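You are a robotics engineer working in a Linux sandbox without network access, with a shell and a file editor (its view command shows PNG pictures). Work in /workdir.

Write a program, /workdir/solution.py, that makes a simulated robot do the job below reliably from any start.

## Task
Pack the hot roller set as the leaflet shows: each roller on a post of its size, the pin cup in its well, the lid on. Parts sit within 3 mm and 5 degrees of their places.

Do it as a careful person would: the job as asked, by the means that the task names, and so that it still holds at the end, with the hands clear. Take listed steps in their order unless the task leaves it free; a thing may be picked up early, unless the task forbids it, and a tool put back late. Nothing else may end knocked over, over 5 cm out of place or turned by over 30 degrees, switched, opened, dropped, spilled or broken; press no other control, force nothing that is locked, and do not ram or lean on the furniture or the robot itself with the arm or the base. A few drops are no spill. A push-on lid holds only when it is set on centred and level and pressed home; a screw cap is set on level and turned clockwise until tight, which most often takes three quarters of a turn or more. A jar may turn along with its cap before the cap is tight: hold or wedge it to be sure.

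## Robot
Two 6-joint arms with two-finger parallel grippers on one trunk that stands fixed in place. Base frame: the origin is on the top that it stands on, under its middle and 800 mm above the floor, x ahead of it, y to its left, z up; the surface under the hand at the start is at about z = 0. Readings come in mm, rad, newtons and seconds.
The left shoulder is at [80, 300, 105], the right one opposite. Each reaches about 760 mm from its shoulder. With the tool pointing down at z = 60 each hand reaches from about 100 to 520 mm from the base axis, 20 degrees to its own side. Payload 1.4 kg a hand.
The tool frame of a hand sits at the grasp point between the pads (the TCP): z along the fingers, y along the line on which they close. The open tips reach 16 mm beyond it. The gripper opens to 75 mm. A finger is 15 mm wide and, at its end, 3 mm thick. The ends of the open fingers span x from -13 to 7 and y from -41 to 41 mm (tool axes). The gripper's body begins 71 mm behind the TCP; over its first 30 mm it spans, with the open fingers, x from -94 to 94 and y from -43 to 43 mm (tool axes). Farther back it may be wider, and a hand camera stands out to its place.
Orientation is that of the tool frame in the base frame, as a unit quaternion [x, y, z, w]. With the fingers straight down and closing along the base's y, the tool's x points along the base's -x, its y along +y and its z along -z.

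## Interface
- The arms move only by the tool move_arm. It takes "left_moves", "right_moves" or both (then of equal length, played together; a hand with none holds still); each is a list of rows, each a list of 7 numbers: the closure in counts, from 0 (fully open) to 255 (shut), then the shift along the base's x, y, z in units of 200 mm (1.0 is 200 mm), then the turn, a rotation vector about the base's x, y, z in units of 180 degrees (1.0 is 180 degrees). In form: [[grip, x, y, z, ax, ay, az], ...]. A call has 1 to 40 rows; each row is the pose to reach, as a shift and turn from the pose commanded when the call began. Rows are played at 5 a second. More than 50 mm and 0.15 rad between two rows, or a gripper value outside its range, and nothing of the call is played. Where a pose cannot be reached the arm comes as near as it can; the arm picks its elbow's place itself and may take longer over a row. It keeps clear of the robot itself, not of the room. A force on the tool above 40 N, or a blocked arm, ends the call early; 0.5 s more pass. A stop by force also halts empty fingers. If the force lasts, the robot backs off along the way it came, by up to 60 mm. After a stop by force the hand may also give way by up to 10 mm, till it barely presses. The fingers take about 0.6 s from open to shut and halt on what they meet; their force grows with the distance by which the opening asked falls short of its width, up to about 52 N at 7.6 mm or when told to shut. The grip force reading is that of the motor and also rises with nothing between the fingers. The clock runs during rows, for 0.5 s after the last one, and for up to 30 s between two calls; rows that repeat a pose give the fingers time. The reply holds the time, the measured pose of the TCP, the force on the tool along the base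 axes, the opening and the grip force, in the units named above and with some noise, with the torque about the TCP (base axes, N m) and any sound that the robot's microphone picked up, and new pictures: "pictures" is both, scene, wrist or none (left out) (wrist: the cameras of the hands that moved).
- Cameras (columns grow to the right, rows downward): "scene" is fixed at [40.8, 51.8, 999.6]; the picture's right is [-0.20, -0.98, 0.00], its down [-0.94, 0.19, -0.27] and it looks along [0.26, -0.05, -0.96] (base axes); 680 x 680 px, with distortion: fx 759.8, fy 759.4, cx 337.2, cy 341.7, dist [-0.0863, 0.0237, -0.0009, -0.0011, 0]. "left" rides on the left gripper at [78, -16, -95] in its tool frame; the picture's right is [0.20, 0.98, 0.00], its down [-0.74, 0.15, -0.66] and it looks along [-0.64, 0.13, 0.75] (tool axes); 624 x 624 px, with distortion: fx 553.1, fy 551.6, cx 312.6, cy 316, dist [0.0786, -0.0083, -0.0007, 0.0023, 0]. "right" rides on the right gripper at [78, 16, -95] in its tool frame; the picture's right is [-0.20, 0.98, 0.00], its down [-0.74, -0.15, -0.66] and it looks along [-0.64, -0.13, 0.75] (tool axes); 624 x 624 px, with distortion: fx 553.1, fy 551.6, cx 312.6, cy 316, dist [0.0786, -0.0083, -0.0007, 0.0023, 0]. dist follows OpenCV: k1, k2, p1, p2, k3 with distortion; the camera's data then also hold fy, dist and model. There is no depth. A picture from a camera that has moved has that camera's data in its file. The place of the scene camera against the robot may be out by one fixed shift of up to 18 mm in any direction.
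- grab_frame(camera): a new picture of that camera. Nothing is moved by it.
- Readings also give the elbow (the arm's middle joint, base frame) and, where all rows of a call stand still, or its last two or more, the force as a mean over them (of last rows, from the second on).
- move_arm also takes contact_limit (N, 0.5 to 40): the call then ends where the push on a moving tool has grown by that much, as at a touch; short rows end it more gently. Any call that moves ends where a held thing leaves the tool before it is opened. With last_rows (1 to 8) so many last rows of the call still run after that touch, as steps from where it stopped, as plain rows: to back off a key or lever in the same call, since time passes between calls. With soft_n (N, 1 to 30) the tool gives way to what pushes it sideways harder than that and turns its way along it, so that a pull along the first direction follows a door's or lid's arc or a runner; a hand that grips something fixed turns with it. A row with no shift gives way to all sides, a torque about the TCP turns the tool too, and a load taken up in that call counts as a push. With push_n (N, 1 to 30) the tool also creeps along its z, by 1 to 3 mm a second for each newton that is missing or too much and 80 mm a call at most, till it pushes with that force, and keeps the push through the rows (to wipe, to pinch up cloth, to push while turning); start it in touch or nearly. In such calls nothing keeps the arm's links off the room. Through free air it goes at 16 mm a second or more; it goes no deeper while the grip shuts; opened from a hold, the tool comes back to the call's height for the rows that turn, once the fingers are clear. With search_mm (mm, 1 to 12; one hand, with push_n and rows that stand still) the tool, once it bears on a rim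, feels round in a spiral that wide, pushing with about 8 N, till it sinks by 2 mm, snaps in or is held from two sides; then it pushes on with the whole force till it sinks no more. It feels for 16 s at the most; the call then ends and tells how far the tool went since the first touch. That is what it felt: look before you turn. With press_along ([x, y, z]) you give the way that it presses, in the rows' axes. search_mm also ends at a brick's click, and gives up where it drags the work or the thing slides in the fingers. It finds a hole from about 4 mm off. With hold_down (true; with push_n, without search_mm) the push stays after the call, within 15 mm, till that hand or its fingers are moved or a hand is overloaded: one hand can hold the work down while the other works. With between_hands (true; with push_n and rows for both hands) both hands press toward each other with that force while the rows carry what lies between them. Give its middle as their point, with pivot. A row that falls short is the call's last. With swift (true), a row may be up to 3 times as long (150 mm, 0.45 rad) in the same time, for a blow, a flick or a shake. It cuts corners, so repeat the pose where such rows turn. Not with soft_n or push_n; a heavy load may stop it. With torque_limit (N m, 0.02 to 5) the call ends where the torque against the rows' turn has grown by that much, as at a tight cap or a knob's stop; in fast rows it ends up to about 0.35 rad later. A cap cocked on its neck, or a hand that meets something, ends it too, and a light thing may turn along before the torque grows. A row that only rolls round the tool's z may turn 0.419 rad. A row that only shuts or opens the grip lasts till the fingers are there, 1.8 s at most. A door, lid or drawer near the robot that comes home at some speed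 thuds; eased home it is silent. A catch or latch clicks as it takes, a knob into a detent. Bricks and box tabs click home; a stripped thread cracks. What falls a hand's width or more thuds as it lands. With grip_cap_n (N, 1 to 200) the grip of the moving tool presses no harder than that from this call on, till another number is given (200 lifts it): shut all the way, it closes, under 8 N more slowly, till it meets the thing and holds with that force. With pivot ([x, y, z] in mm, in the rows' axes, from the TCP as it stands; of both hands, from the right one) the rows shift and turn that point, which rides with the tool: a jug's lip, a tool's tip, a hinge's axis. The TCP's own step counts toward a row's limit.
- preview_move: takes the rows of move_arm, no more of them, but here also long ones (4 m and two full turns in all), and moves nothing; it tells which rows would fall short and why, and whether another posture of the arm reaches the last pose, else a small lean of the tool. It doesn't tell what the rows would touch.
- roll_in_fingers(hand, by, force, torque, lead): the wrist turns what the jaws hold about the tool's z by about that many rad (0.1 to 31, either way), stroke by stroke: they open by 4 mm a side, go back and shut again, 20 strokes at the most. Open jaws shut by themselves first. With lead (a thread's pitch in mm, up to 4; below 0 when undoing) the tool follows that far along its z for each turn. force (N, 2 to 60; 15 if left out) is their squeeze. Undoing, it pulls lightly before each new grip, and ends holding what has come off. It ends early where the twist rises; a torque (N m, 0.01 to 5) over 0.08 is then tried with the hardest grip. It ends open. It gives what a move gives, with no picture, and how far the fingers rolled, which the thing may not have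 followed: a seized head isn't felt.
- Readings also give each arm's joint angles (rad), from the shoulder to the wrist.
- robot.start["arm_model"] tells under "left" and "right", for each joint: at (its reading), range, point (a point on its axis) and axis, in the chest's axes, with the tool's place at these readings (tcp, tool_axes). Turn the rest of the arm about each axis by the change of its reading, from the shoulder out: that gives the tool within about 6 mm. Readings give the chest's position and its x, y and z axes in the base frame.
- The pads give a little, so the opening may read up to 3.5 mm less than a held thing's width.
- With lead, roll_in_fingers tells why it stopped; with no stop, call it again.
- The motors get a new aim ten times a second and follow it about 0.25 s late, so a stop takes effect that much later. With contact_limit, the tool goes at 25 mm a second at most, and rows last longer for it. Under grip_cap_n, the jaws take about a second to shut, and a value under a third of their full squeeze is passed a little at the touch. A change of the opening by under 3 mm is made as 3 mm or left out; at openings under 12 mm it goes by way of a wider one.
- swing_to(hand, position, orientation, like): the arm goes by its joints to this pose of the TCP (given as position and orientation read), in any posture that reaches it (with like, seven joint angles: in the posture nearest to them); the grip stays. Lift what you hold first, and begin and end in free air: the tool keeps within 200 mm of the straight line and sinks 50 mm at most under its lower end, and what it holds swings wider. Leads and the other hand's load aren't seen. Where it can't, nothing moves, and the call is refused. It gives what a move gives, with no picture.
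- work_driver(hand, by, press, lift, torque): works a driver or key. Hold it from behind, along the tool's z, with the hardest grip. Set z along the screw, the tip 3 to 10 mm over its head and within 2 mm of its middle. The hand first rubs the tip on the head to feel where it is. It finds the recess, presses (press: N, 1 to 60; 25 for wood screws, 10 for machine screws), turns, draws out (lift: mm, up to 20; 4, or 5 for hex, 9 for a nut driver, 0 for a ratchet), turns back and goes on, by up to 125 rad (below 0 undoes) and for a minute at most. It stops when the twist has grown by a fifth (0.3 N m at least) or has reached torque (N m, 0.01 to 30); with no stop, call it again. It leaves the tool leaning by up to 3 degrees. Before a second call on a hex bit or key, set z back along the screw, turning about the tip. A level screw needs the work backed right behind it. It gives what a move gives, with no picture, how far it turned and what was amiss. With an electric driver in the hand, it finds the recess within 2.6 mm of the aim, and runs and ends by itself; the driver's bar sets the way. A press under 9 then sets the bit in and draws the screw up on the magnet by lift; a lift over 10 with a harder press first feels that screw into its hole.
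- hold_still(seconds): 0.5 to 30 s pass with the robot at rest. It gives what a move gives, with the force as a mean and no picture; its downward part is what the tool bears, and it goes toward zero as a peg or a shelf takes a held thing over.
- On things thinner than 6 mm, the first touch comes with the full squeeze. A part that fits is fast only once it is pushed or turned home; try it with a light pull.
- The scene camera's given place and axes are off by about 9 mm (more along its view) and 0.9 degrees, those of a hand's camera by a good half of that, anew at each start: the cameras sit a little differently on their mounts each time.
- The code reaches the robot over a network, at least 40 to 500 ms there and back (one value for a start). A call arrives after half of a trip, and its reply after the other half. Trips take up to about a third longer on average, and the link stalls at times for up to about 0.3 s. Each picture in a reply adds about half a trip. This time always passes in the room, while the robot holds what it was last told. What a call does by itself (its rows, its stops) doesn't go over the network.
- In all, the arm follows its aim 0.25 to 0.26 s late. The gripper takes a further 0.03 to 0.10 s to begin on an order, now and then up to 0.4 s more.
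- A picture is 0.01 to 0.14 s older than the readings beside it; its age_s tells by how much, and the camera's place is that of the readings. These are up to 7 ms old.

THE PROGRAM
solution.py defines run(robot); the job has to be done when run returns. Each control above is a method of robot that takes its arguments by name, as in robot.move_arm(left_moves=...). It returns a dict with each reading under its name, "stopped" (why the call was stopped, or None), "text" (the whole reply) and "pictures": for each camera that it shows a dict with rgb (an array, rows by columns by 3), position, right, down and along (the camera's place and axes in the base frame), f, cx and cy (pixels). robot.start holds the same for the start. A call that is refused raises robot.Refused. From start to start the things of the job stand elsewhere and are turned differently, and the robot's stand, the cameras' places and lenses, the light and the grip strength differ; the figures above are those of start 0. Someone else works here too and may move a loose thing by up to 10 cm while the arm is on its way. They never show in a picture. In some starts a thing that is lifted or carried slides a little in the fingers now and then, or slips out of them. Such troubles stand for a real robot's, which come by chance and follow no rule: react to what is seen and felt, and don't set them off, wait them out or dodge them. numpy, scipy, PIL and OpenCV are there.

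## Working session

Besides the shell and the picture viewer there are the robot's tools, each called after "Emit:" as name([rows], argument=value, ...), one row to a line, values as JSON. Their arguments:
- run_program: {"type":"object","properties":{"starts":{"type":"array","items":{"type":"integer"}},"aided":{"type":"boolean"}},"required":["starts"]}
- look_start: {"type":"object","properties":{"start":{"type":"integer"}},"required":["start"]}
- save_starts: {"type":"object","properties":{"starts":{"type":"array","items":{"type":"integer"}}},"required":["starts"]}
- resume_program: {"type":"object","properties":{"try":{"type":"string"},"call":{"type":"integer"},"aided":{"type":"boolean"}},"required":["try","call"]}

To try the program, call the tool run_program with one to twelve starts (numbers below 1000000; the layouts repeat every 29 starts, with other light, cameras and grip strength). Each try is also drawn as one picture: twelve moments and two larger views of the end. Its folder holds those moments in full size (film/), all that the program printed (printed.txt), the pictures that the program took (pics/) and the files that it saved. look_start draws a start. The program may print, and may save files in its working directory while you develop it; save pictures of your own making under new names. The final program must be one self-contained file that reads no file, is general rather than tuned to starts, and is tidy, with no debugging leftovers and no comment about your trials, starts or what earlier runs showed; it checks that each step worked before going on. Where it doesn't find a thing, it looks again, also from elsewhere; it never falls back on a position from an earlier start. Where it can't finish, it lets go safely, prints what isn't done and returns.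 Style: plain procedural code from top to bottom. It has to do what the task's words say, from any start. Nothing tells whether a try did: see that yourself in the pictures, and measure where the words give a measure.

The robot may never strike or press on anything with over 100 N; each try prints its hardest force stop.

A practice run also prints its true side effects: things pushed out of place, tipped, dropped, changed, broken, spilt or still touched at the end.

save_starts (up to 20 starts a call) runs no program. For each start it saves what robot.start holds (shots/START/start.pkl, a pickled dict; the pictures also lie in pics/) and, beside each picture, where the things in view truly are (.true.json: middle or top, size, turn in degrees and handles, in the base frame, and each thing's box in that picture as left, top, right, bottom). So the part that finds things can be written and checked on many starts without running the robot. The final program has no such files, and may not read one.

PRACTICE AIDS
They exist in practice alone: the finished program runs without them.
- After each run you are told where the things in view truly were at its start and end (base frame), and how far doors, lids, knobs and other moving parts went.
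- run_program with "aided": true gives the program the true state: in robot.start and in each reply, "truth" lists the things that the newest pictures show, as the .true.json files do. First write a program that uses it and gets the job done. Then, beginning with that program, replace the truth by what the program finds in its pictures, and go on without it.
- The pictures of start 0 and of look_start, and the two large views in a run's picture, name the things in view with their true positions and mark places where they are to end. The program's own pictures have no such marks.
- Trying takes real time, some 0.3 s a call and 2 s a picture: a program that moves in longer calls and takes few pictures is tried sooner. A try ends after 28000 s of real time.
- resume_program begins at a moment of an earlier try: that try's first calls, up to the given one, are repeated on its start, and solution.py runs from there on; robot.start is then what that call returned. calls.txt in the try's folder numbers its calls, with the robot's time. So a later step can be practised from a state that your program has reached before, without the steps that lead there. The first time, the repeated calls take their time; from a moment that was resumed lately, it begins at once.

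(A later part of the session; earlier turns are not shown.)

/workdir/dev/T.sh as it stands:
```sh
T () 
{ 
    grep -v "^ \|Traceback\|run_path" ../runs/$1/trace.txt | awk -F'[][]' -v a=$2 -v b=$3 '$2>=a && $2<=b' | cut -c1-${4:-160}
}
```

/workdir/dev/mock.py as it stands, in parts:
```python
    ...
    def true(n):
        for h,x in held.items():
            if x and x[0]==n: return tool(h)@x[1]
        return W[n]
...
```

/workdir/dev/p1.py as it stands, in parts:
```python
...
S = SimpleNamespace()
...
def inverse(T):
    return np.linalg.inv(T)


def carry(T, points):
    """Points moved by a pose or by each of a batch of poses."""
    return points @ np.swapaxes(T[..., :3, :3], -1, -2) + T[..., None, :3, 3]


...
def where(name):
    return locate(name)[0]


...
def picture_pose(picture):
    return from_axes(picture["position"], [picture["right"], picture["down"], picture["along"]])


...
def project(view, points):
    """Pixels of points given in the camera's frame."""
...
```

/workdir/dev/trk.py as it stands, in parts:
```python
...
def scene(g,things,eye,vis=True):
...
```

```bash
cd /workdir/dev; ls ../runs | tail -12; . ./T.sh; T 014_start42 1 200 170
```

```text
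011_start3
011_start40
011_start41
012_start10
012_start3
012_start40
014_start32
014_start40
014_start42
014_start48
014_start53
014_start58
[1] travel right [ 165.9 -591.2  180. ] err [ 0.5 -0.  -1.2  0.3  0.4 -0.2] F[ 1.1 -1.1  1.5] w75.1 t4.9
[2] travel left [215.6  52.2 274.7] err [-1.2  1.2  0.6  0.1  0.   0.1] F[0.1 1.1 0.1] w75.1 t9.4
[3] find left camera ce[298,1,5]
[3] follow mat False mt:221/.21/.13/-1.0 None [298.4   1.    5.   -0.    0.   -0.6]
[3] find left camera l1[221,192,5] l2[380,260,5] m1[300,191,5] s1[380,190,5] cp[177,72,5]
[3] stock left camera missing l3 m2 m3 s2 s3 False packed 0
[4] travel left [243.5  99.6 190. ] err [ 0.6 -1.1 -1.3  0.1  0.2 -0.3] F[ 1.5 -0.2  0.6] w75.1 t21.9
[5] look left ok  BAD ld:206/.40/.38/.2
[6] travel left [324.8  85.4 190. ] err [-0.5  1.2 -0.8  0.   0.3 -0.1] F[-3.2  1.2 -1.9] w75.1 t25.8
[7] look left ok ld BAD 
[8] travel left [202.  -18.6 190. ] err [ 0.8  0.3 -0.3 -0.1  0.   0.1] F[ 0.7  0.3 -0.3] w75.1 t31.0
[9] look left ok  BAD ld:176/.40/.37/.4
[10] travel left [190.8 113.9 190. ] err [-0.3  0.7  0.8  0.4 -0.2  0.2] F[-0.8 -0.5  0.5] w75.1 t34.2
[11] look left ok l2 m1 s1 BAD l1:96/.31/.28/.5 ld:128/.42/.35/.1
[12] travel left [300.2 163.2 160. ] err [-0.9  0.5 -1.   0.1  0.4 -0.4] F[1.9 0.  1.2] w75.1 t39.4
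[13] look left ok  BAD ce:47/.53/.51/.4 m1:30/.39/.34/.0 s1:126/.36/.36/.0 cp:70/.48/.42/.4 ld:200/.34/.34/.5
[14] travel left [254.2  25.  190. ] err [ 0.8 -0.  -0.4  0.1 -0.2 -0.1] F[ 1.   1.1 -0.1] w75.1 t42.9
[15] look left ok  BAD ld:151/.45/.41/.6
[16] travel left [229.6 169.9 190. ] err [-0.3  1.5  1.5 -0.1 -0.2 -0.1] F[-0.9 -0.7 -0.8] w75.1 t46.0
[17] look left ok ce BAD m1:146/.31/.30/.2 s1:145/.38/.35/.1 cp:37/.42/.35/.0 ld:145/.35/.34/.1 l2:65/.45/.41/.0
[18] travel left [196.5  50.3 190. ] err [-0.2  0.3 -1.4 -0.1  0.3  0.1] F[ 0.6  1.7 -0.5] w75.1 t49.1
[19] look left ok m1 BAD s1:148/.49/.40/.7 ld:127/.34/.33/.0
[20] travel left [310.3 112.9 190. ] err [ 0.2 -0.9 -0.8  0.1  0.2 -0.3] F[-0.7 -0.7  0. ] w75.1 t54.4
[21] look left ok  BAD ld:191/.44/.39/.2
[21] SETBACK in calibrate the left hand's camera does not find the case and the fingers
[21] DONE
[23] travel left [215.6  52.2 274.6] err [-0.2  0.3  0.9  0.  -0.1  0. ] F[-1.8 -0.3 -1.2] w75.1 t64.4
[24] find left camera s2[319,248,5]
[24] stock left camera missing l3 m2 m3 s3 True packed 0
[25] travel left [ 214.4 -105.4  273.5] err [-1.  -0.1 -2.9 -0.4  0.1 -0.4] F[-1.1  0.3 -1.2] w75.1 t69.3
[26] stock left camera missing l3 m2 m3 s3 True packed 0
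[28] travel left [165.9 591.4 180. ] err [ 0.1  0.4  0.8  0.1 -0.3  0.2] F[-0.2 -1.7 -0.6] w75.1 t82.3
[30] travel right [134.3 105.8 273.9] err [ 1.  -0.1  0.8 -0.1 -0.2  0.2] F[-0.4 -1.  -1.5] w75.1 t92.5
[31] find right camera l3[317,318,5] m2[233,253,5] s3[237,324,5]
[31] stock right camera missing m3 True packed 0
[33] travel right [ 165.9 -591.2  180. ] err [ 1.2 -0.1  1.2 -0.2 -0.1  0.2] F[-0.2 -0.5  0.9] w75.1 t104.9
[34] travel left [287.6 279.  274.6] err [-2.1 -0.7  0.7  0.3 -0.3  0.4] F[ 0.4 -0.9  0.9] w75.1 t109.3
[35] follow large roller 1 False l1:128/.41/.36/.4 None [229.  183.3   5.1   0.2  -0.3  -0. ]
[35] follow large roller 2 False l2:126/.41/.34/.1 None [391.7 243.3   5.1  -0.2   0.1  -0. ]
[35] follow large roller 3 False l3:133/.44/.38/.1 None [316.7 318.5   5.    0.1   0.    0. ]
[35] follow medium roller 1 False m1:136/.38/.33/.1 None [308.1 179.1   4.    0.2   0.1  -0. ]
[35] follow medium roller 2 False m2:75/.39/.38/.2 None [232.8 253.4   5.    0.2   0.1  -0. ]
[35] follow small roller 1 False s1:84/.32/.29/.1 None [388.6 174.5   5.2   0.1   0.2  -0. ]
[35] follow small roller 2 False s2:102/.44/.38/.2 None [312.4 248.2   5.   -0.   -0.1   0. ]
[35] follow small roller 3 False s3:127/.37/.34/.7 None [237.  323.5   5.    0.1   0.   -0. ]
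[35] find left camera l1[302,348,4] l2[372,273,5] m1[372,342,3] m2[295,207,5] s1[217,351,5] s2[298,275,5]
[35] stock left camera missing m3 True packed 0
[37] travel left [ 191.2 -239.2  254.9] err [ 2.4  0.1  0.9  0.3 -0.3  0. ] F[ 4.9 -5.8  3.7] w75.1 t120.9
[38] stock left camera missing m3 True packed 0
[39] travel left [ 96.6  53.1 272. ] err [-2.   1.   4.2  0.5  0.4  0.8] F[-0.9 -0.8  0.4] w75.1 t126.6
[40] follow lid False ld:58/.47/.43/.3 case [-0.3 -2.9 46.1 -1.7 -6.8 90.1]
[40] stock left camera missing m3 True packed 0
[41] travel left [ 305.2 -138.4  260.3] err [ 0.8  0.8 -3.4 -0.5  0.2 -0.6] F[-3.9  3.6 -4. ] w75.1 t131.4
[42] stock left camera missing m3 True packed 0
[44] travel left [165.9 591.4 180. ] err [ 1.6  1.5 -0.9  0.1 -0.2 -0.2] F[-0.1 -0.5  1. ] w75.1 t144.0
[46] travel right [110.7 212.2 255.3] err [ 0.  -0.2 -1.9 -0.1 -0.2 -0.5] F[ 0.7 -0.1  0.3] w75.1 t156.2
[47] follow large roller 1 False l1:82/.47/.41/.8 None [301.3 343.4   3.2   3.4  -1.3  -0. ]
[47] follow large roller 2 False l2:45/.35/.33/.1 None [370.8 268.5   4.9   0.8   0.6   0. ]
[47] follow medium roller 1 False m1:28/.57/.54/.0 None [369.  338.6   2.7   2.    4.8   0. ]
[47] follow medium roller 2 False m2:105/.35/.25/.0 None [291.9 205.    5.   -0.2  -0.1   0. ]
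[47] follow small roller 1 False s1:42/.32/.26/.2 None [214.3 348.1   4.5   1.8   4.9   0. ]
[47] follow small roller 2 False s2:136/.33/.28/.0 None [295.6 272.6   5.   -0.3  -0.6  -0. ]
[47] find right camera l1[229,183,5] m1[396,315,5] m2[233,253,5] s1[313,249,5]
[47] stock right camera missing m3 True packed 0
[47] packed 0 cpu 24 {'case': [303.7, -12.1, 5.2, 0.2, -0.1, -3.1], 'cup': [182.2, 63.0, 6.6, -1.4, -0.2, 86.5], 'lid': [304.8, -11.9, 52.1, -3.0, -4.3, 87.5]}
```

```bash
cd /workdir/dev; . ./T.sh; T 014_start58 1 24 170; echo; T 014_start53 1 60 150
```

```text
[1] travel right [ 166.  -591.2  180. ] err [-0.1  0.9 -1.5  0.4  0.4 -0.1] F[0.2 0.2 0.4] w75.0 t4.8
[2] travel left [217.7  51.9 288.5] err [-0.6  2.3  1.2  0.4  0.   0.3] F[-1.6  0.8 -0.9] w75.0 t9.0
[3] find left camera ce[301,-101,5]
[3] find left camera l1[226,91,5] l2[388,157,5] l3[310,229,5] m1[228,161,5] m2[306,89,5] m3[390,227,5] s1[308,159,5] s2[386,87,5] cp[180,-28,5]
[3] stock left camera missing s3 True packed 0
[4] travel left [254.7   2.  190. ] err [ 1.4 -1.1 -1.6 -0.   0.2 -0.2] F[ 0.1  0.2 -0.3] w75.0 t23.0
[5] look left ok  BAD ld:192/.44/.39/.1
[6] travel left [325.8  64.5 190. ] err [-1.2 -0.3 -0.9  0.1  0.2  0.1] F[-2.7  0.7 -1.9] w75.0 t26.4
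[7] look left ok  BAD mt:65/.33/.27/-1.0 ld:178/.36/.36/.5
[8] travel left [158.9 -89.2 190. ] err [ 0.1 -1.7 -0.1  0.3 -0.1 -0.2] F[ 1.4 -1.3  0.7] w75.0 t31.1
[9] look left ok  BAD mt:58/.31/.15/-1.0 ld:131/.37/.37/.2
[10] travel left [200.6  26.3 190. ] err [-1.4 -1.1  0.3 -0.  -0.1  0.1] F[-0.6  2.9 -1.8] w75.0 t33.5
[11] look left ok mt l1 l2 m2 s1 s2 BAD ld:118/.44/.31/.1
[12] travel left [336.8 -18.  190. ] err [ 1.2  0.2 -1.5  0.1  0.1 -0.2] F[-2.1  0.4 -2. ] w75.0 t38.8
[13] look left ok mt BAD ld:134/.34/.32/.1
[14] travel left [246.1  76.4 190. ] err [-0.5  1.1  1.6  0.3 -0.3  0.1] F[ 0.8 -0.2  1.9] w75.0 t42.4
[15] look left ok ce mt m2 s2 BAD ld:172/.27/.26/.1
[16] travel left [204.1 -43.  190. ] err [ 0.4  1.  -1.3 -0.1  0.3 -0.1] F[-1.   2.8 -2.4] w75.0 t45.3
[17] look left ok s2 BAD ld:155/.35/.30/.2
[18] travel left [236.6 -25.6 190. ] err [-1.5  0.9 -0.4 -0.2  0.3  0. ] F[-0.7  0.9 -1.4] w75.0 t48.7
[19] look left ok mt BAD ld:175/.33/.26/.2
[20] travel left [312.1  91.4 190. ] err [ 0.1 -0.7  0.  -0.1  0.1 -0.3] F[ 0.6 -1.8  1.1] w75.0 t51.5
[21] look left ok mt s2 cp BAD ld:214/.30/.28/.1
[21] SETBACK in calibrate the left hand's camera does not find the case and the fingers
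[21] DONE
[23] travel left [217.6  51.9 288.5] err [-0.3  1.3  0.8  0.3 -0.4  0.1] F[-1.5 -0.5  0.3] w75.0 t60.7
[24] stock left camera missing s3 True packed 0

[1] travel right [ 165.9 -591.3  180. ] err [-0.2  0.7 -0.4  0.1  0.2 -0.2] F[-0.3  0.6  0.1] w75.2 t4.9
[2] travel left [209.1  58.4 289.7] err [-0.1  2.2  1.8  0.5 -0.3  0.2] F[-0.5  0.  -1.2] w75.2 t9.2
[3] find left camera ce[294,47,5]
[3] follow mat False mt:272/.32/.21/-1.0 None [294.5  47.4   5.   -0.   -0.   -2.9]
[3] find left camera l1[224,240,5] m1[304,235,5] s1[383,231,5] s2[308,305,5] cp[175,122,5]
[3] stock left camera missing l2 l3 m2 m3 s3 ld False packed 0
[4] travel left [276.6  95.7 160. ] err [-0.5 -0.5 -1.6  0.3  0.1 -0.3] F[1.  0.5 0.2] w75.2 t21.0
[5] look left ok ce BAD 
[6] travel left [311.6  73.7 190. ] err [-0.5  1.  -1.8  0.2  0.4 -0.2] F[-3.   1.6 -2.2] w75.2 t24.8
[7] look left ok ce BAD 
[8] travel left [251.6   2.6 160. ] err [-1.   0.9  0.4  0.3  0.3  0.3] F[-1.   3.3 -3. ] w75.2 t29.5
[9] look left ok ce BAD 
[11] travel left [165.9 591.3 180. ] err [ 0.7 -0.8 -0.5 -0.1 -0.1 -0.1] F[ 0.  -1.6 -1.3] w75.2 t38.4
[12] travel right [249.9 -45.1 190. ] err [-1.6 -1.9 -0.2 -0.4  0.   0.1] F[-0.6 -1.8 -1.5] w75.2 t45.5
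[13] look right ok ce l1 m1 s1 cp BAD 
[14] travel right [234.9  85.3 160. ] err [ 0.3 -1.   0.7  0.  -0.1 -0.1] F[-0.5 -2.2 -1.2] w75.2 t48.9
[15] look right ok ce m1 s1 BAD 
[16] travel right [329.4 -27.2 190. ] err [-0.7 -0.3 -2.2 -0.2  0.6  0.2] F[-1.9 -1.2 -2.2] w75.2 t53.9
[17] look right ok ce l1 m1 s1 s2 cp BAD 
[19] travel right [216.  -56.1 288.1] err [-0.6 -0.4  0.2 -0.2  0.1 -0.2] F[-1.4  0.9 -0.9] w75.2 t63.9
[20] find right camera ld[305,-214,5]
[20] stock right camera missing l2 l3 m2 m3 s3 True packed 0
[21] travel right [216.6 101.2 286.7] err [ 1.6  0.3 -4.7  0.3 -0.1  0.3] F[ 0.9  0.2 -0.2] w75.2 t68.5
[22] find right camera l2[381,313,5]
[22] stock right camera missing l3 m2 m3 s3 True packed 0
[24] travel right [ 165.9 -591.3  180. ] err [ 3.1 -1.  -0.2 -0.2  0.2  0.2] F[ 0.5  1.4 -1.6] w75.2 t80.1
[26] travel left [126.5 -98.9 289.7] err [ 2.6 -0.3 -1.6 -0.2 -0.4 -0.2] F[-1.2  1.1 -2.5] w75.2 t89.9
[27] stock left camera missing l3 m2 m3 s3 True packed 0
[28] travel left [ 233.4 -260.4  249.6] err [-1.9  1.  -0.7 -0.3  0.1  0.1] F[-0.8  3.3 -1.2] w75.2 t93.7
[29] stock left camera missing l3 m2 m3 s3 True packed 0
[31] travel left [165.9 591.3 180. ] err [ 4.   1.3 -0.8  0.4  0.1 -0.1] F[1.2 2.7 1.3] w75.2 t108.0
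[33] travel right [150.3 213.3 247.2] err [ 1.8 -0.5  0.2 -0.1 -0.1 -0.4] F[-0.4  0.6 -0.7] w75.2 t119.4
[34] find right camera l3[301,382,5] m2[381,383,5] s3[222,381,5]
[34] stock right camera missing m3 True packed 0
[35] travel right [ -24.  -103.6  257.2] err [ 1.2 -1.   2.3 -0.7 -0.6 -0.1] F[ 0.3 -0.2 -0.2] w75.2 t126.2
[36] stock right camera missing m3 True packed 0
[38] travel right [ 165.9 -591.3  180. ] err [ 0.6  0.5  0.  -0.1 -0.1  0.2] F[-0.6  2.3 -1.9] w75.2 t136.9
[40] travel left [ 190.9 -279.1  241.6] err [ 1.1  1.2 -0.5  0.  -0.3  0. ] F[-3.7  4.7 -1.7] w75.2 t149.2
[41] stock left camera missing m3 True packed 0
[42] travel left [  50.2 -145.1  271.6] err [ 0.6 -2.2  0.6  0.1  0.3 -0.1] F[-0.5  0.9 -1.3] w75.2 t152.9
[43] stock left camera missing m3 True packed 0
[45] travel left [306.6 414.4 287.6] err [ 0.2 -0.   2.4  0.6  0.3  0.4] F[0.  1.9 2.1] w75.2 t164.2
[46] follow small roller 1 False s1:29/.28/.26/.0 None [383.1 241.9   5.1   0.3   0.   -0. ]
[46] stock left camera missing m3 s1 True packed 0
[47] travel left [165.9 591.3 180. ] err [ 0.4  1.4 -1.5  0.  -0.1 -0.1] F[ 0.9  1.1 -0.3] w75.2 t170.6
[49] travel right [ -6.5 191.4 273.7] err [ 1.  -0.7  1.2 -0.1 -0.  -0.3] F[1.3 2.3 1.3] w75.2 t183.8
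[50] follow large roller 2 False l2:120/.54/.52/.9 None [382.  311.5   5.   -0.1  -0.2   0. ]
[50] find right camera m3[-5,161,0]
[50] stock right camera missing l2 s1 True packed 0
[52] travel right [ 303.9 -486.   288.1] err [ 0.5  0.1  0.3 -0.1 -0.1  0. ] F[ 0.6  1.  -0.9] w75.2 t198.4
[53] stock right camera missing l2 s1 True packed 0
[54] travel right [ 384.6 -145.5  285.5] err [ 2.1 -0.5 -1.2  0.  -0.2  0.3] F[1.2 0.2 1.7] w75.2 t203.6
[55] stock right camera missing l2 s1 True packed 0
[56] travel right [ 165.9 -591.3  180. ] err [ 2.8 -1.   0.4 -0.2  0.2  0.2] F[ 1.6 -1.1  0.3] w75.2 t209.8
[58] travel left [   0.1 -240.4  249.6] err [ 0.7 -0.2  1.5  0.2 -0.2  0.2] F[ 0.4  0.  -0.5] w75.2 t222.8
[59] stock left camera missing l2 s1 True packed 0
[60] TEXT left hand out of reach, approached as far as the arm can: row 8 (row 8: the arm would meet the robot's body; short by 16.0 mm and 0.035 rad)
[60] SETBACK in travel out of reach
[60] DONE
```

```bash
cd /workdir/dev; . ./T.sh; for s in 40 48 32; do T 014_start$s 1 60 130 | grep -v travel; echo; done
```

```text
[3] stock left camera missing ce l1 l2 l3 m1 m2 m3 s1 s2 s3 cp ld False packed 0
[5] find left camera ce[314,-147,5]
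[5] find left camera m1[315,43,5] s1[394,43,5] cp[192,-76,5]
[5] stock left camera missing l1 l2 l3 m2 m3 s2 s3 ld True packed 0
[7] look left ok ce mt BAD 
[9] look left ok ce mt BAD 
[11] look left ok ce mt m1 s1 BAD 
[15] look right ok  BAD ce:387/.37/.34/1.0 mt:49/.47/.35/-1.0
[17] look right ok s1 BAD ce:401/.35/.32/1.0 mt:69/.37/.24/-1.0 m1:49/.49/.40/.1
[19] look right ok ce mt BAD 
[21] look right ok ce mt m1 s1 BAD 
[23] look right ok ce mt BAD 
[25] find right camera l1[233,41,5] l2[392,111,5] m2[124,-36,0] s2[313,111,5]
[25] stock right camera missing l3 m3 s3 True packed 0
[27] find right camera l3[313,181,5] m3[392,181,5] s3[232,181,5]
[27] stock right camera missing  True packed 0
[27] SEARCHED
[27] DONE
[29] stock right camera missing  True packed 0
[31] follow medium roller 2 False m2:62/.48/.41/.0 None [123.3 -35.9   0.1   0.2  -0.    0. ]
[31] stock right camera missing m2 True packed 0
[36] follow medium roller 1 False m1:60/.46/.39/.3 None [312.5  40.3   5.    0.2  -0.3   0. ]
[36] follow lid False ld:100/.53/.39/.1 case [-2.4 -4.7 38.8  0.9 -3.5 90.4]
[36] stock left camera missing m1 m2 ld True packed 0
[38] stock left camera missing m1 m2 ld True packed 0
[43] stock right camera missing m1 m2 ld True packed 0
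[45] find right camera m1[131,-31,0]
[45] stock right camera missing m2 ld True packed 0
[49] stock left camera missing m2 ld True packed 0
[51] stock left camera missing m2 ld True packed 0
[51] packed 0 cpu 24 {'case': [310.8, -145.4, 5.1, -0.1, 0.0, 0.3], 'cup': [190.0, -76.2, 5.7, -0.1, 0.1, 90.6]}

[3] find left camera ce[310,57,5]
[3] follow mat False mt:211/.30/.26/-1.0 None [309.9  57.2   5.   -0.    0.    1.6]
[3] find left camera s1[383,252,5] cp[124,122,5]
[3] stock left camera missing l1 l2 l3 m1 m2 m3 s2 s3 ld False packed 0
[5] look left ok ce BAD 
[7] look left ok ce BAD 
[9] look left ok ce BAD 
[13] look right ok ce s1 BAD 
[15] look right ok ce BAD s1:44/.75/.71/.1
[17] look right ok ce s1 BAD 
[20] follow mat False mt:285/.39/.31/-1.0 None [298.   51.7   5.    0.1  -0.   -0.4]
[20] stock right camera missing l1 l2 l3 m1 m2 m3 s2 s3 False packed 0
[22] follow lid False ld:161/.53/.48/.0 case [ 0.6  1.4 38.9 -2.5 -1.5 90. ]
[22] find right camera l1[217,242,5] l2[377,310,5] m1[297,241,5] s2[298,311,5]
[22] stock right camera missing l3 m2 m3 s3 ld True packed 0
[27] stock left camera missing l3 m2 m3 s3 True packed 0
[31] stock right camera missing l3 m2 m3 s3 True packed 0
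[33] find right camera l3[298,381,5] m2[378,381,5] s3[218,382,5]
[33] stock right camera missing m3 True packed 0
[35] find right camera m3[38,158,0]
[35] stock right camera missing  True packed 0
[35] SEARCHED
[35] DONE
[37] follow cup False cp:27/.51/.38/.0 None [111.5 120.7   4.3  -3.4  -1.4 171. ]
[37] follow lid False ld:135/.54/.50/.0 case [-1.8  3.7 35.6  4.2  2.2 90.5]
[37] stock right camera missing cp True packed 0
[39] follow lid False ld:144/.49/.41/.0 case [ 0.7  2.9 39.4 -1.4 -1.7 90.1]
[39] find right camera cp[113,122,0]
[39] stock right camera missing ld True packed 0
[44] stock left camera missing ld True packed 0
[48] stock right camera missing ld True packed 0
[51] stock right camera missing ld True packed 0
[53] stock right camera missing  True packed 0
[57] stock left camera missing  True packed 0

[3] stock left camera missing ce l1 l2 l3 m1 m2 m3 s1 s2 s3 cp ld False packed 0
[5] find left camera ce[306,-149,5]
[5] find left camera m1[310,41,5] s1[390,40,5] cp[187,-77,5]
[5] stock left camera missing l1 l2 l3 m2 m3 s2 s3 ld True packed 0
[7] look left ok ce mt BAD 
[9] look left ok ce mt BAD 
[11] look left ok ce mt BAD 
[15] look right ok ce mt BAD 
[17] look right ok ce mt m1 s1 BAD 
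[19] look right ok ce mt BAD 
[21] find right camera l1[226,39,5] l2[386,107,5] m2[145,38,15]LYING s2[306,108,5]
[21] stock right camera missing l3 m3 s3 ld True packed 0
[23] find right camera l3[307,178,5] s3[227,179,5]
[23] stock right camera missing m3 ld True packed 0
[28] follow small roller 2 False s2:47/.31/.28/.0 None [306.  108.3   5.    0.1  -0.2  -0. ]
[28] stock left camera missing m3 s2 ld True packed 0
[30] find left camera ld[301,-417,5]
[30] stock left camera missing m3 s2 True packed 0
[35] stock right camera missing m3 s2 True packed 0
[37] stock right camera missing m3 s2 True packed 0
[39] stock right camera missing m3 s2 True packed 0
[44] stock left camera missing m3 s2 True packed 0
[46] find left camera m3[385,178,5] s2[305,109,5]
[46] stock left camera missing  True packed 0
[46] SEARCHED
[46] DONE
[48] stock left camera missing  True packed 0
[50] follow small roller 2 False s2:35/.46/.39/.0 None [305.1 108.3   5.    0.1  -0.   -0. ]
[50] stock left camera missing s2 True packed 0
[55] find right camera s2[305,108,5]
[55] stock right camera missing  True packed 0
[57] follow large roller 3 False l3:59/.73/.70/.2 None [306.  177.7   5.1  -0.2  -0.   -0. ]
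[57] follow small roller 3 False s3:92/.33/.30/.0 None [225.9 179.1   5.1   0.1   0.   -0. ]
[57] stock right camera missing l3 s3 True packed 0
```

```bash
cd /workdir/dev; cat rp.py base.py mock.py; ls ../runs/014_start53 ../runs/014_start53/pics | head -30; head -5 ../runs/014_start53/calls.txt
```

```text
"""usage: exec after setting RUN, STOP (call count); replays a try with the solution it ran (or SRC)"""
import pickle, glob, os, sys, numpy as np
from PIL import Image
class Done(BaseException): pass
def replay(run,stop=10**9,src=None,patch=None):
    d=glob.glob(f'/workdir/runs/{run}*')[0]; start,LOG=pickle.load(open(d+'/log.pkl','rb'))
    g={'__name__':'sol'}; exec(open(src or d+'/solution.py').read(),g); exec(open('/workdir/dev/tu.py').read(),g)
    if patch: patch(g)
    files=sorted(glob.glob(d+'/pics/*.png')); q={c:[f for f in files if f.endswith(c+'.png')] for c in('left','right','scene')}
    def fill(r):
        r=dict(r); r['pictures']={c:dict(p,rgb=np.array(Image.open(q[c].pop(0)).convert('RGB'))) for c,p in r['pictures'].items()}
        for c,p in r['pictures'].items(): g['LAST']=(c,p)
        return r
    class R:
        Refused=RuntimeError; n=0
        def __getattr__(s,k):
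            def f(**a):
                if s.n>=min(stop,len(LOG)): raise Done()
                kk,aa,r=LOG[s.n]
                if kk=='grab_frame' and k!=kk: return fill(next(x[2] for x in LOG[s.n::-1] if x[0]!='grab_frame'))
                while k=='grab_frame' and kk!=k:
                    g['take_readings'](r); s.n+=1
                    if s.n>=min(stop,len(LOG)): raise Done()
                    kk,aa,r=LOG[s.n]
                s.n+=1
                if k=='grab_frame' and aa!=a: print('diverged at',s.n,aa,a); raise Done()
                return fill(r)
            return f
    r=R(); r.start=fill(start)
    try: g['_run'](g['_Rob'](r))
    except (Done,g['Setback']): pass
    g['RUNLOG']=LOG; g['DIR']=d
    return g
import numpy as np, pickle
from scipy.spatial.transform import Rotation as Rot
LOG=[]
def rot(v): return Rot.from_rotvec(v).as_matrix()
def tool(az,pitch,roll=0):
    return rot([0,0,np.radians(az)])@rot([0,-np.radians(pitch),0])@rot([np.radians(roll),0,0])@np.diag([-1.,1,-1])
S={'grip':{'left':0,'right':0}}
def pose(h):
    r=S['r']; return np.array(r[h+'_position'],float),Rot.from_quat(r[h+'_orientation']).as_matrix()
def keep(r,tag):
    S['r']=r
    d={k:v for k,v in r.items() if k!='pictures'}
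    d['pictures']={c:dict(p) for c,p in (r.get('pictures') or {}).items()}
    d['tag']=tag; LOG.append(d)
    return r
def go(robot,h,p,R=None,grip=None,step=30,pictures=None,hold=1,tag='',**kw):
    p0,R0=pose(h)
    d=np.array(p,float)-p0; w=np.zeros(3) if R is None else Rot.from_matrix(R@R0.T).as_rotvec()
    return rel(robot,h,d,w,grip,step,pictures,hold,tag,**kw)
def rel(robot,h,d,w=(0,0,0),grip=None,step=30,pictures=None,hold=1,tag='',**kw):
    d=np.array(d,float); w=np.array(w,float)
    if grip is not None: S['grip'][h]=grip
    n=int(max(1,np.ceil(np.linalg.norm(d)/step),np.ceil(np.linalg.norm(w)/0.12)))
    rows=[[S['grip'][h],*(d*k/n/200),*(w*k/n/np.pi)] for k in range(1,n+1)]
    rows+=[rows[-1]]*hold
    a={h+'_moves':[[float(x) for x in r] for r in rows]}
    if pictures: a['pictures']=pictures
    r=keep(robot.move_arm(**a,**kw),tag)
    p0,R0=pose(h)
    LOG[-1]['cmd']=(h,d,w)
    if 0: print(tag,h,'d',d.round(1),'->',p0,'F',r[h+'_force'],'w',r[h+'_gripper_width'],'t',r['time_s'],'stop',r['stopped'])
    return r
def aim(h,p,pitch,daz=0):
    b=np.array([60,300 if h=='left' else -300])
    return tool(np.degrees(np.arctan2(p[1]-b[1],p[0]-b[0]))+daz,pitch)
def dump():
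    pickle.dump(LOG,open('log.pkl','wb'))
"""kinematic mock: python3 mock.py [-v] [-d dropchance] [-m] starts..."""
import sys,pickle,json,glob,copy,io,contextlib,os
os.environ['OMP_NUM_THREADS']=os.environ['OPENBLAS_NUM_THREADS']='1'
import numpy as np
args=sys.argv[1:]; V='-v' in args; MOVE='-m' in args; DROP=float(args[args.index('-d')+1]) if '-d' in args else 0
if '-d' in args: del args[args.index('-d'):args.index('-d')+2]
def one(i):
    g={'__name__':'sol'}; src=''.join(open(f'/workdir/dev/p{k}.py').read() for k in (1,2,3)); exec(src,g); exec(open('/workdir/dev/tu.py').read(),g)
    G=g['SimpleNamespace'](**g); S=G.S; rng=np.random.default_rng(i); pose,inv,DEG,kind_of=G.pose,G.inverse,G.DEG,G.kind_of
    s=pickle.load(open(f'/workdir/shots/{i%29}/start.pkl','rb')); tr=json.load(open(glob.glob(f"/workdir/shots/{i%29}/pics/*scene.true.json")[0]))['things']
    W=G.truth_poses(tr); W['lid']=W['case']@pose((0,-265,0),(0,0,0))
    for n in G.ROLLERS:
        if n not in W: W[n]=pose((111,34,0),(0,0,8*DEG+i//29*np.pi))@G.stances('medium')[1][0]
    held={h:None for h in G.HANDS}; st=dict(calls=0,hits=[],drops=0,moved=not MOVE)
    def tool(h,q=None):
        a=S.arms[h]; return pose(a.base)@G.forward(a,Q[h] if q is None else q)[0]
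    def true(n):
        for h,x in held.items():
            if x and x[0]==n: return tool(h)@x[1]
        return W[n]
    G.begin(G.SimpleNamespace(start=s)); M={k:f.pose.copy() for k,f in S.frames.items()}
    def cam(c): c=c.split()[0]; return M['scene camera'] if c=='scene' else tool(c)@M[c+' camera']
    def solids(*wo): return {n:G.placed(G.OBSTACLES[kind_of(n)],true(n)) for n in W if n not in wo and n!='mat'}
    def scatter(n,centre,r,lying):
        k=kind_of(n)
        for _ in range(200):
            p=np.r_[centre[:2]+rng.uniform(-r,r,2),0]; p[2]=5*((abs(p[0]-303)<149)&(abs(p[1]-W['mat'][1,3])<394))
            T=pose(p,(0,0,rng.uniform(0,6.3) if k!='lid' else rng.normal(0,.2)))@G.stances(k)[int(lying and k in G.SIZES)][0]
            if 60<p[0]<430 and G.gaps(G.carry(T,G.BULK[k]),np.concatenate(list(solids(n).values())+[[G.column(70,0,99,*a.base[:2]) for a in S.arms.values()]])).min()>3: W[n]=T; return
            r+=1
    g['true_joints']=lambda arm,q:q+arm.offsets; g['BACKLASH']=np.zeros(6); g['DEAD_BAND']=np.zeros(6)
    def view(c,p=None):
        p=s['pictures'][c]; return G.SimpleNamespace(camera=c+' camera',size=np.array(p['rgb'].shape[1::-1]),focal=(p['f'],p['f']),centre=(p['cx'],p['cy']),distortion=[0]*4)
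    g['new_view']=view
    def fit(v,name):
        if name in G.HANDS: return G.SimpleNamespace(pose=G.relation(v.camera,name)[0],weight=np.zeros((6,6)),pull=np.zeros(6),count=99,support=1,weakest=1,colour=1)
        exp,slope=G.relation(v.camera,name); sp=slope@S.cov@slope.T; k=kind_of(name)
        if len(G.in_sight(v,name,exp,G.outline(name,inv(exp)[:3,3]),G.blockers(v,name)))<25: return None
        for n in W:
            if kind_of(n)==k:
                for sym in ([np.eye(4)] if k in('case',) else [np.eye(4),G.about('z',np.pi)]):
                    seen=inv(cam(v.camera))@true(n)@sym
                    if k in G.SIZES: D=inv(seen)@exp; seen=seen@G.about('z',np.arctan2(D[1,0]-D[0,1],D[0,0]+D[1,1]))
                    e=G.to_twist(inv(exp)@seen)
                    if e@np.linalg.solve(sp+np.diag([1,1,1,4e-4,4e-4,4e-4]),e)<16:
                        return G.SimpleNamespace(pose=seen,weight=np.diag([4,4,4,1e4,1e4,1e4*(k not in G.SIZES)]),pull=np.zeros(6),count=99,support=.9,weakest=.9,colour=.9)
        return G.SimpleNamespace(pose=exp,weight=np.zeros((6,6)),pull=np.zeros(6),count=99,support=.2,weakest=.1,colour=0)
    g['fit']=fit
    g['guesses']=lambda v,k:[G.where(v.camera)@inv(cam(v.camera))@W[n] for n in W if kind_of(n)==k and W[n][2,3]<30 and (abs(G.project(v,(inv(cam(v.camera))@W[n])[:3,3])-v.size/2)<.45*v.size).all() and not any(x and x[0]==n for x in held.values())]
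    Q={h:np.array(s[h+'_joint angles'])[G.JOINTS] for h in G.HANDS}; WID={h:75. for h in G.HANDS}; CMD={}
    def reply(stop=None):
        r=dict(stopped=stop,text='',time_s=0,pictures={})
        for h in G.HANDS: r[h+'_joint angles']=np.insert(Q[h],2,0); r[h+'_gripper_width']=WID[h]; r[h+'_force']=[0,0,0]
        return r
    class R:
        start=s; Refused=RuntimeError
        def grab_frame(_,camera): return dict(text="",pictures={camera:{}})
        def move_arm(_,**a):
            st['calls']+=1; h='left' if 'left_moves' in a else 'right'; rows=np.array(a[h+'_moves']); arm=S.arms[h]
            first=CMD.get(h,G.forward(arm,Q[h])[0]); assert 1<=len(rows)<=40,len(rows); assert np.isfinite(rows).all(); assert (rows[:,0]>=0).all() and (rows[:,0]<=255).all()
            Ts=pose(first[:3,3]+200*rows[:,1:4],np.pi*rows[:,4:])@pose((0,0,0),G.to_twist(first)[3:]); prev=first
            for T in Ts:
                d=G.to_twist(inv(prev)@T); prev=T
                if np.linalg.norm(d[:3])>50 or np.linalg.norm(d[3:])>.15: raise RuntimeError('row too long %s'%d)
            want=75*(1-rows[0,0]/255)
            if want<WID[h] and not held[h]:
                for n in W:
                    k=kind_of(n)
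                    if k in G.GRIP_WIDTH and want<G.GRIP_WIDTH[k]:
                        B=G.carry(inv(tool(h))@W[n],G.BULK[k] if k!='lid' else np.array([[0,0,99.]]))
                        if (np.hypot(B[:,0],B[:,2])<22).any() and abs(B[:,1].mean())<8: held[h]=(n,inv(tool(h))@W[n])
            if held[h] and want>G.GRIP_WIDTH[kind_of(held[h][0])]:
                n=held[h][0]; T=true(n); held[h]=None; W[n]=T
                for seat in G.seats(kind_of(n)):
                    m=(inv(W['case']@seat)@T)[:3,3]
                    if np.linalg.norm(m)<6: W[n]=T@pose(-m*(0,0,1))
            WID[h]=G.GRIP_WIDTH[kind_of(held[h][0])] if held[h] else want
            for T in Ts:
                q=G.backward(arm,T); q=q+2*np.pi*np.round((Q[h]-q)/2/np.pi)
                if not G.leeway(h,q)>-0.04: st['hits'].append(('limit',st['calls'],h,np.degrees(q).round().tolist()))
                Q[h]=np.where(np.isfinite(q),q,Q[h]); CMD[h]=T; n=held[h] and held[h][0]
                pts=G.carry(tool(h),G.hand_points(WID[h]))
                if n: pts2=G.carry(true(n),G.BULK[kind_of(n)])
                for o,pl in solids(n).items():
                    if G.gaps(pts,pl).min()<-2 and not (n=='lid'): st['hits'].append(('hand',st['calls'],o))
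                    if n and o!='case' and n!='lid' and G.gaps(pts2,pl).min()<-1: st['hits'].append((n,st['calls'],o))
                if pts[:,2].min()<0: st['hits'].append(('table',st['calls']))
                if n and n!='lid' and true(n)[2,3]>60 and rng.random()<DROP:
                    p=true(n)[:3,3]; held[h]=None; scatter(n,p,60,True); st['drops']+=1; WID[h]=0; CMD.pop(h); return reply('left the tool')
                if not st['moved'] and not n and st['calls']>8:
                    for o in W:
                        if kind_of(o) in G.GRIP_WIDTH and W[o][2,3]<20 and np.linalg.norm(W[o][:3,3]+(0,0,50)-tool(h)[:3,3])<70 and rng.random()<.1:
                            scatter(o,W[o][:3,3],70,False); st['moved']=True; break
            return reply()
    exec(open('/workdir/dev/hook.py').read().replace("open('trace.txt', 'w')",f"open('/tmp/trace{i}.txt', 'w')").replace("; _pk.dump((_strip(robot.start), _LOG), open('log.pkl', 'wb'))","").replace("__import__('gzip')","#").replace("_SNAP[len(_LOG)] = _snap(); #","#"),g)
    out=io.StringIO()
    with contextlib.redirect_stdout(out): g['run'](R())
    ok=sum(any(np.linalg.norm((inv(W['case']@x)@true(n))[:3,3])<3 for x in G.seats(kind_of(n))) for n in G.THINGS[2:])
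    print(i,'OK' if ok==11 else f'FAIL{ok}','drops',st['drops'],'hits',len(st['hits']),st['hits'][:3],'|',out.getvalue().replace('\n','; ').replace('Setback: ','')[-300:],flush=True)
from multiprocessing import Pool
with Pool(2) as p: p.map(one,[int(a) for a in args if a[0]!='-'],1)
../runs/014_start53:
calls.txt
film
film.png
log.pkl
pics
printed.txt
snap.pkl
solution.py
trace.txt

../runs/014_start53/pics:
000_left.json
000_left.png
000_right.json
000_right.png
000_scene.json
000_scene.png
004_left.json
004_left.png
007_left.json
007_left.png
009_left.json
009_left.png
012_left.json
012_left.png
018_right.json
018_right.png
020_right.json
020_right.png
1 4.9 s move_arm
2 9.2 s move_arm
3 9.4 s grab_frame
4 21.0 s move_arm
5 21.2 s grab_frame
```

```bash
cd /workdir/dev; cat > sv.py <<'EOF'
"""snapshot viewer: sv.py [-b] run:call ...  (call = trace index just after the picture); -b shows the state before it"""
import os; os.environ['OMP_NUM_THREADS']=os.environ['OPENBLAS_NUM_THREADS']='1'
import pickle,gzip,glob,sys,numpy as np
from PIL import Image
g={'__name__':'sol'}
exec(''.join(open(f'/workdir/dev/p{k}.py').read() for k in (1,2,3)),g); exec(open('/workdir/dev/tu.py').read(),g)
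_C={}
def data(run):
    if run not in _C:
        d=glob.glob(f'/workdir/runs/{run}')[0]; start,LOG=pickle.load(open(d+'/log.pkl','rb'))
        files=sorted(glob.glob(d+'/pics/*.png'),key=lambda f:int(os.path.basename(f).split('_')[0])); q={c:[f for f in files if f.endswith(c+'.png')][1:] for c in('left','right','scene')}
        pics={}
        for i,(k,a,r) in enumerate(LOG):
            for c,p in r['pictures'].items(): pics[i+1]=(c,p,q[c].pop(0))
        _C[run]=(start,LOG,pics,pickle.loads(gzip.open(d+'/snap.pkl').read()))
    return _C[run]
def load(run,n,before=False):
    start,LOG,pics,snap=data(run); k=max(i for i in snap if i<=n-before)
    vars(g['S']).update(pickle.loads(snap[k]))
    if n in pics:
        c,p,f=pics[n]; p=dict(p,rgb=np.array(Image.open(f).convert('RGB'))); return g['new_view'](c,p),p['rgb']
if __name__=='__main__':
    ims=[];lab=[]; args=[a for a in sys.argv[1:] if a[0]!='-']; run=None
    for a in args:
        if ':' in a: run,a=a.split(':')
        v,rgb=load(run,int(a),'-b' in sys.argv); ims.append(g['overlay'](v,rgb) if '-r' not in sys.argv else rgb); lab.append(f'{run}:{a}')
    g['sheet'](ims,1 if len(ims)==1 else 2 if len(ims)<5 else 3,size=900 if len(ims)==1 else 700 if len(ims)<5 else 520,labels=lab)
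EOF
python3 - <<'EOF'
from sv import *
start,LOG,pics,snap=data('014_start53')
for i in (57,59): print(LOG[i][2]['left_position'],np.degrees(LOG[i][2]['left_joint angles']).round(),LOG[i][2]['left_elbow'],len(LOG[i][1]['left_moves']))
print(np.array(LOG[59][1]['left_moves'])[:,1:4]*200)
EOF
python3 sv.py 014_start53:3 50 014_start48:3 20 014_start40:15 014_start32:57
```

```text
[-10.8, -238.8, 262.8] [89. 25.  0. 61. 48. 76. 98.] [63.0, 168.0, 344.0] 26
[-194.1, -181.1, 261.9] [109.  25.   0.  61.  48.  76.  98.] [16.0, 174.0, 344.0] 27
[[ -27.24    4.25    1.78]
 [ -52.87    9.6     1.78]
 [ -78.22   16.18    1.78]
 [-103.21   23.97    1.78]
 [-127.8    32.96    1.78]
 [-151.93   43.12    1.78]
 [-175.55   54.43    1.78]
 [-198.59   66.87    1.78]
 [-221.     80.4     1.78]
 [-242.74   95.      1.78]
 [-263.75  110.62    1.78]
 [-283.98  127.24    1.78]
 [-303.39  144.82    1.78]
 [-321.93  163.3     1.78]
 [-301.46  180.66   11.49]
 [-283.3   197.05   18.49]
 [-264.64  214.01   23.8 ]
 [-245.55  231.42   27.4 ]
 [-226.14  249.16   29.26]
 [-206.51  267.12   29.4 ]
 [-186.76  285.16   27.82]
 [-166.97  303.18   24.53]
 [-147.25  321.05   19.59]
 [-127.69  338.66   13.02]
 [-108.39  355.89    4.89]
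 [-108.39  355.89    4.89]
 [-110.61  353.27    6.28]]
```

View /tmp/a.png

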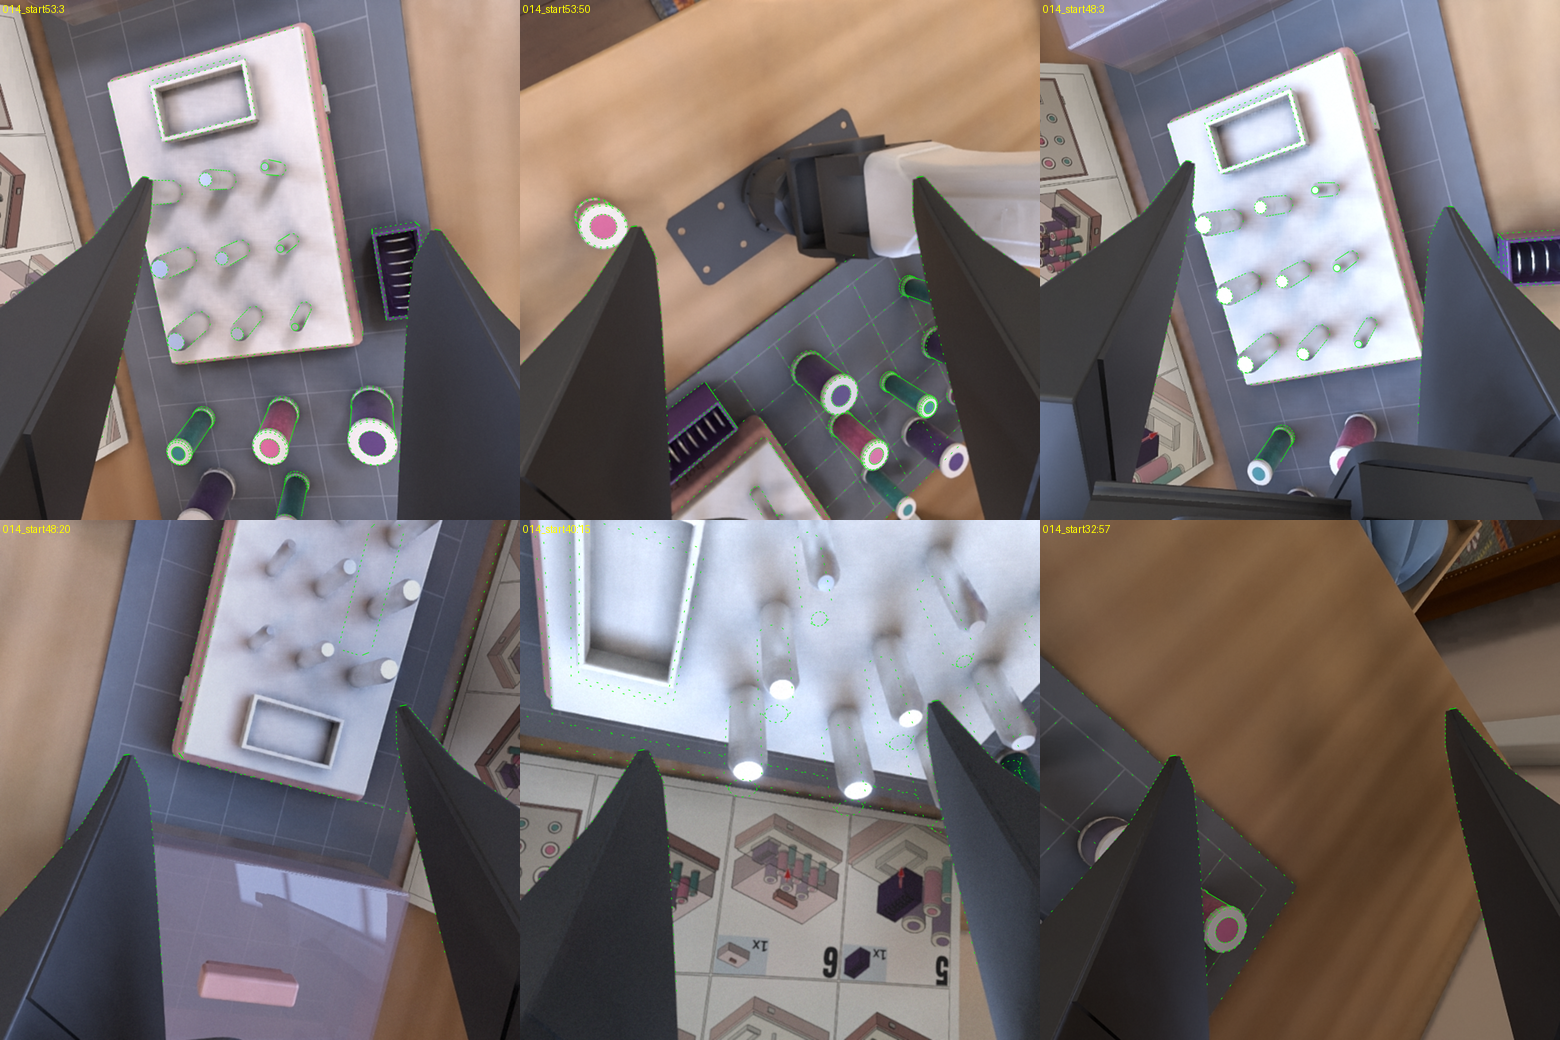

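```bash
cd /workdir/dev; cat > /tmp/e.py <<'EOF'
import sys; sys.path.insert(0,'/workdir/dev')
from sv import *
G=g['SimpleNamespace'](**g); S=G.S
ims=[];lab=[]
run='014_start32'
start,LOG,pics,snap=data(run)
load(run,max(snap)); name=[n for n in G.ROLLERS if n in S.frames and G.where(n)[2,2]<.5][0]; T=G.where(name); print(name,T.round(2))
for n in pics:
    v,rgb=load(run,n)
    c=G.carry(G.inverse(G.where(v.camera))@T,np.array([[0,0,31.]])); u=G.project(v,c)[0]
    if (u>0).all() and (u<v.size).all() and c[0,2]>50:
        r=int(55*v.focal[0]/c[0,2]); ims.append(g['cv2'].getRectSubPix(rgb,(2*r,2*r),tuple(map(float,u)))); lab.append(n)
for i in (3,32):
    s=pickle.load(open(f'/workdir/shots/{i}/start.pkl','rb'))
    for cam,p in s['pictures'].items():
        v=g['new_view'](cam,p); c=G.carry(G.inverse(G.picture_pose(p))@T,np.array([[0,0,31.]])); u=G.project(v,c)[0]
        if (u>0).all() and (u<v.size).all() and c[0,2]>50:
            r=int(55*v.focal[0]/c[0,2]); ims.append(g['cv2'].getRectSubPix(p['rgb'],(2*r,2*r),tuple(map(float,u)))); lab.append(f'{i}{cam}')
g['sheet'](ims,4,size=330,labels=lab)
EOF
python3 /tmp/e.py; ls ../runs | grep "start3$\|start32"; python3 -c "
import json,glob
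for t in json.load(open(glob.glob('/workdir/shots/32/pics/*scene.true.json')[0]))['things']:
    if t.get('tilt',0)>3: print(t)"
```

```text
medium roller 2 [[  0.03   0.14  -0.99 144.25]
 [  0.    -0.99  -0.14  37.95]
 [ -1.    -0.    -0.03  15.38]
 [  0.     0.     0.     1.  ]]
011_start3
012_start3
014_start32
{'name': 'medium hair roller', 'centre': [111.0, 34.0, 14.0], 'size': [29.0, 29.0, 62.0], 'yaw': -82.0, 'tilt': 90, 'foot_top_z': [-4.0, 32.0], 'box': [281, 440, 311, 488]}
```

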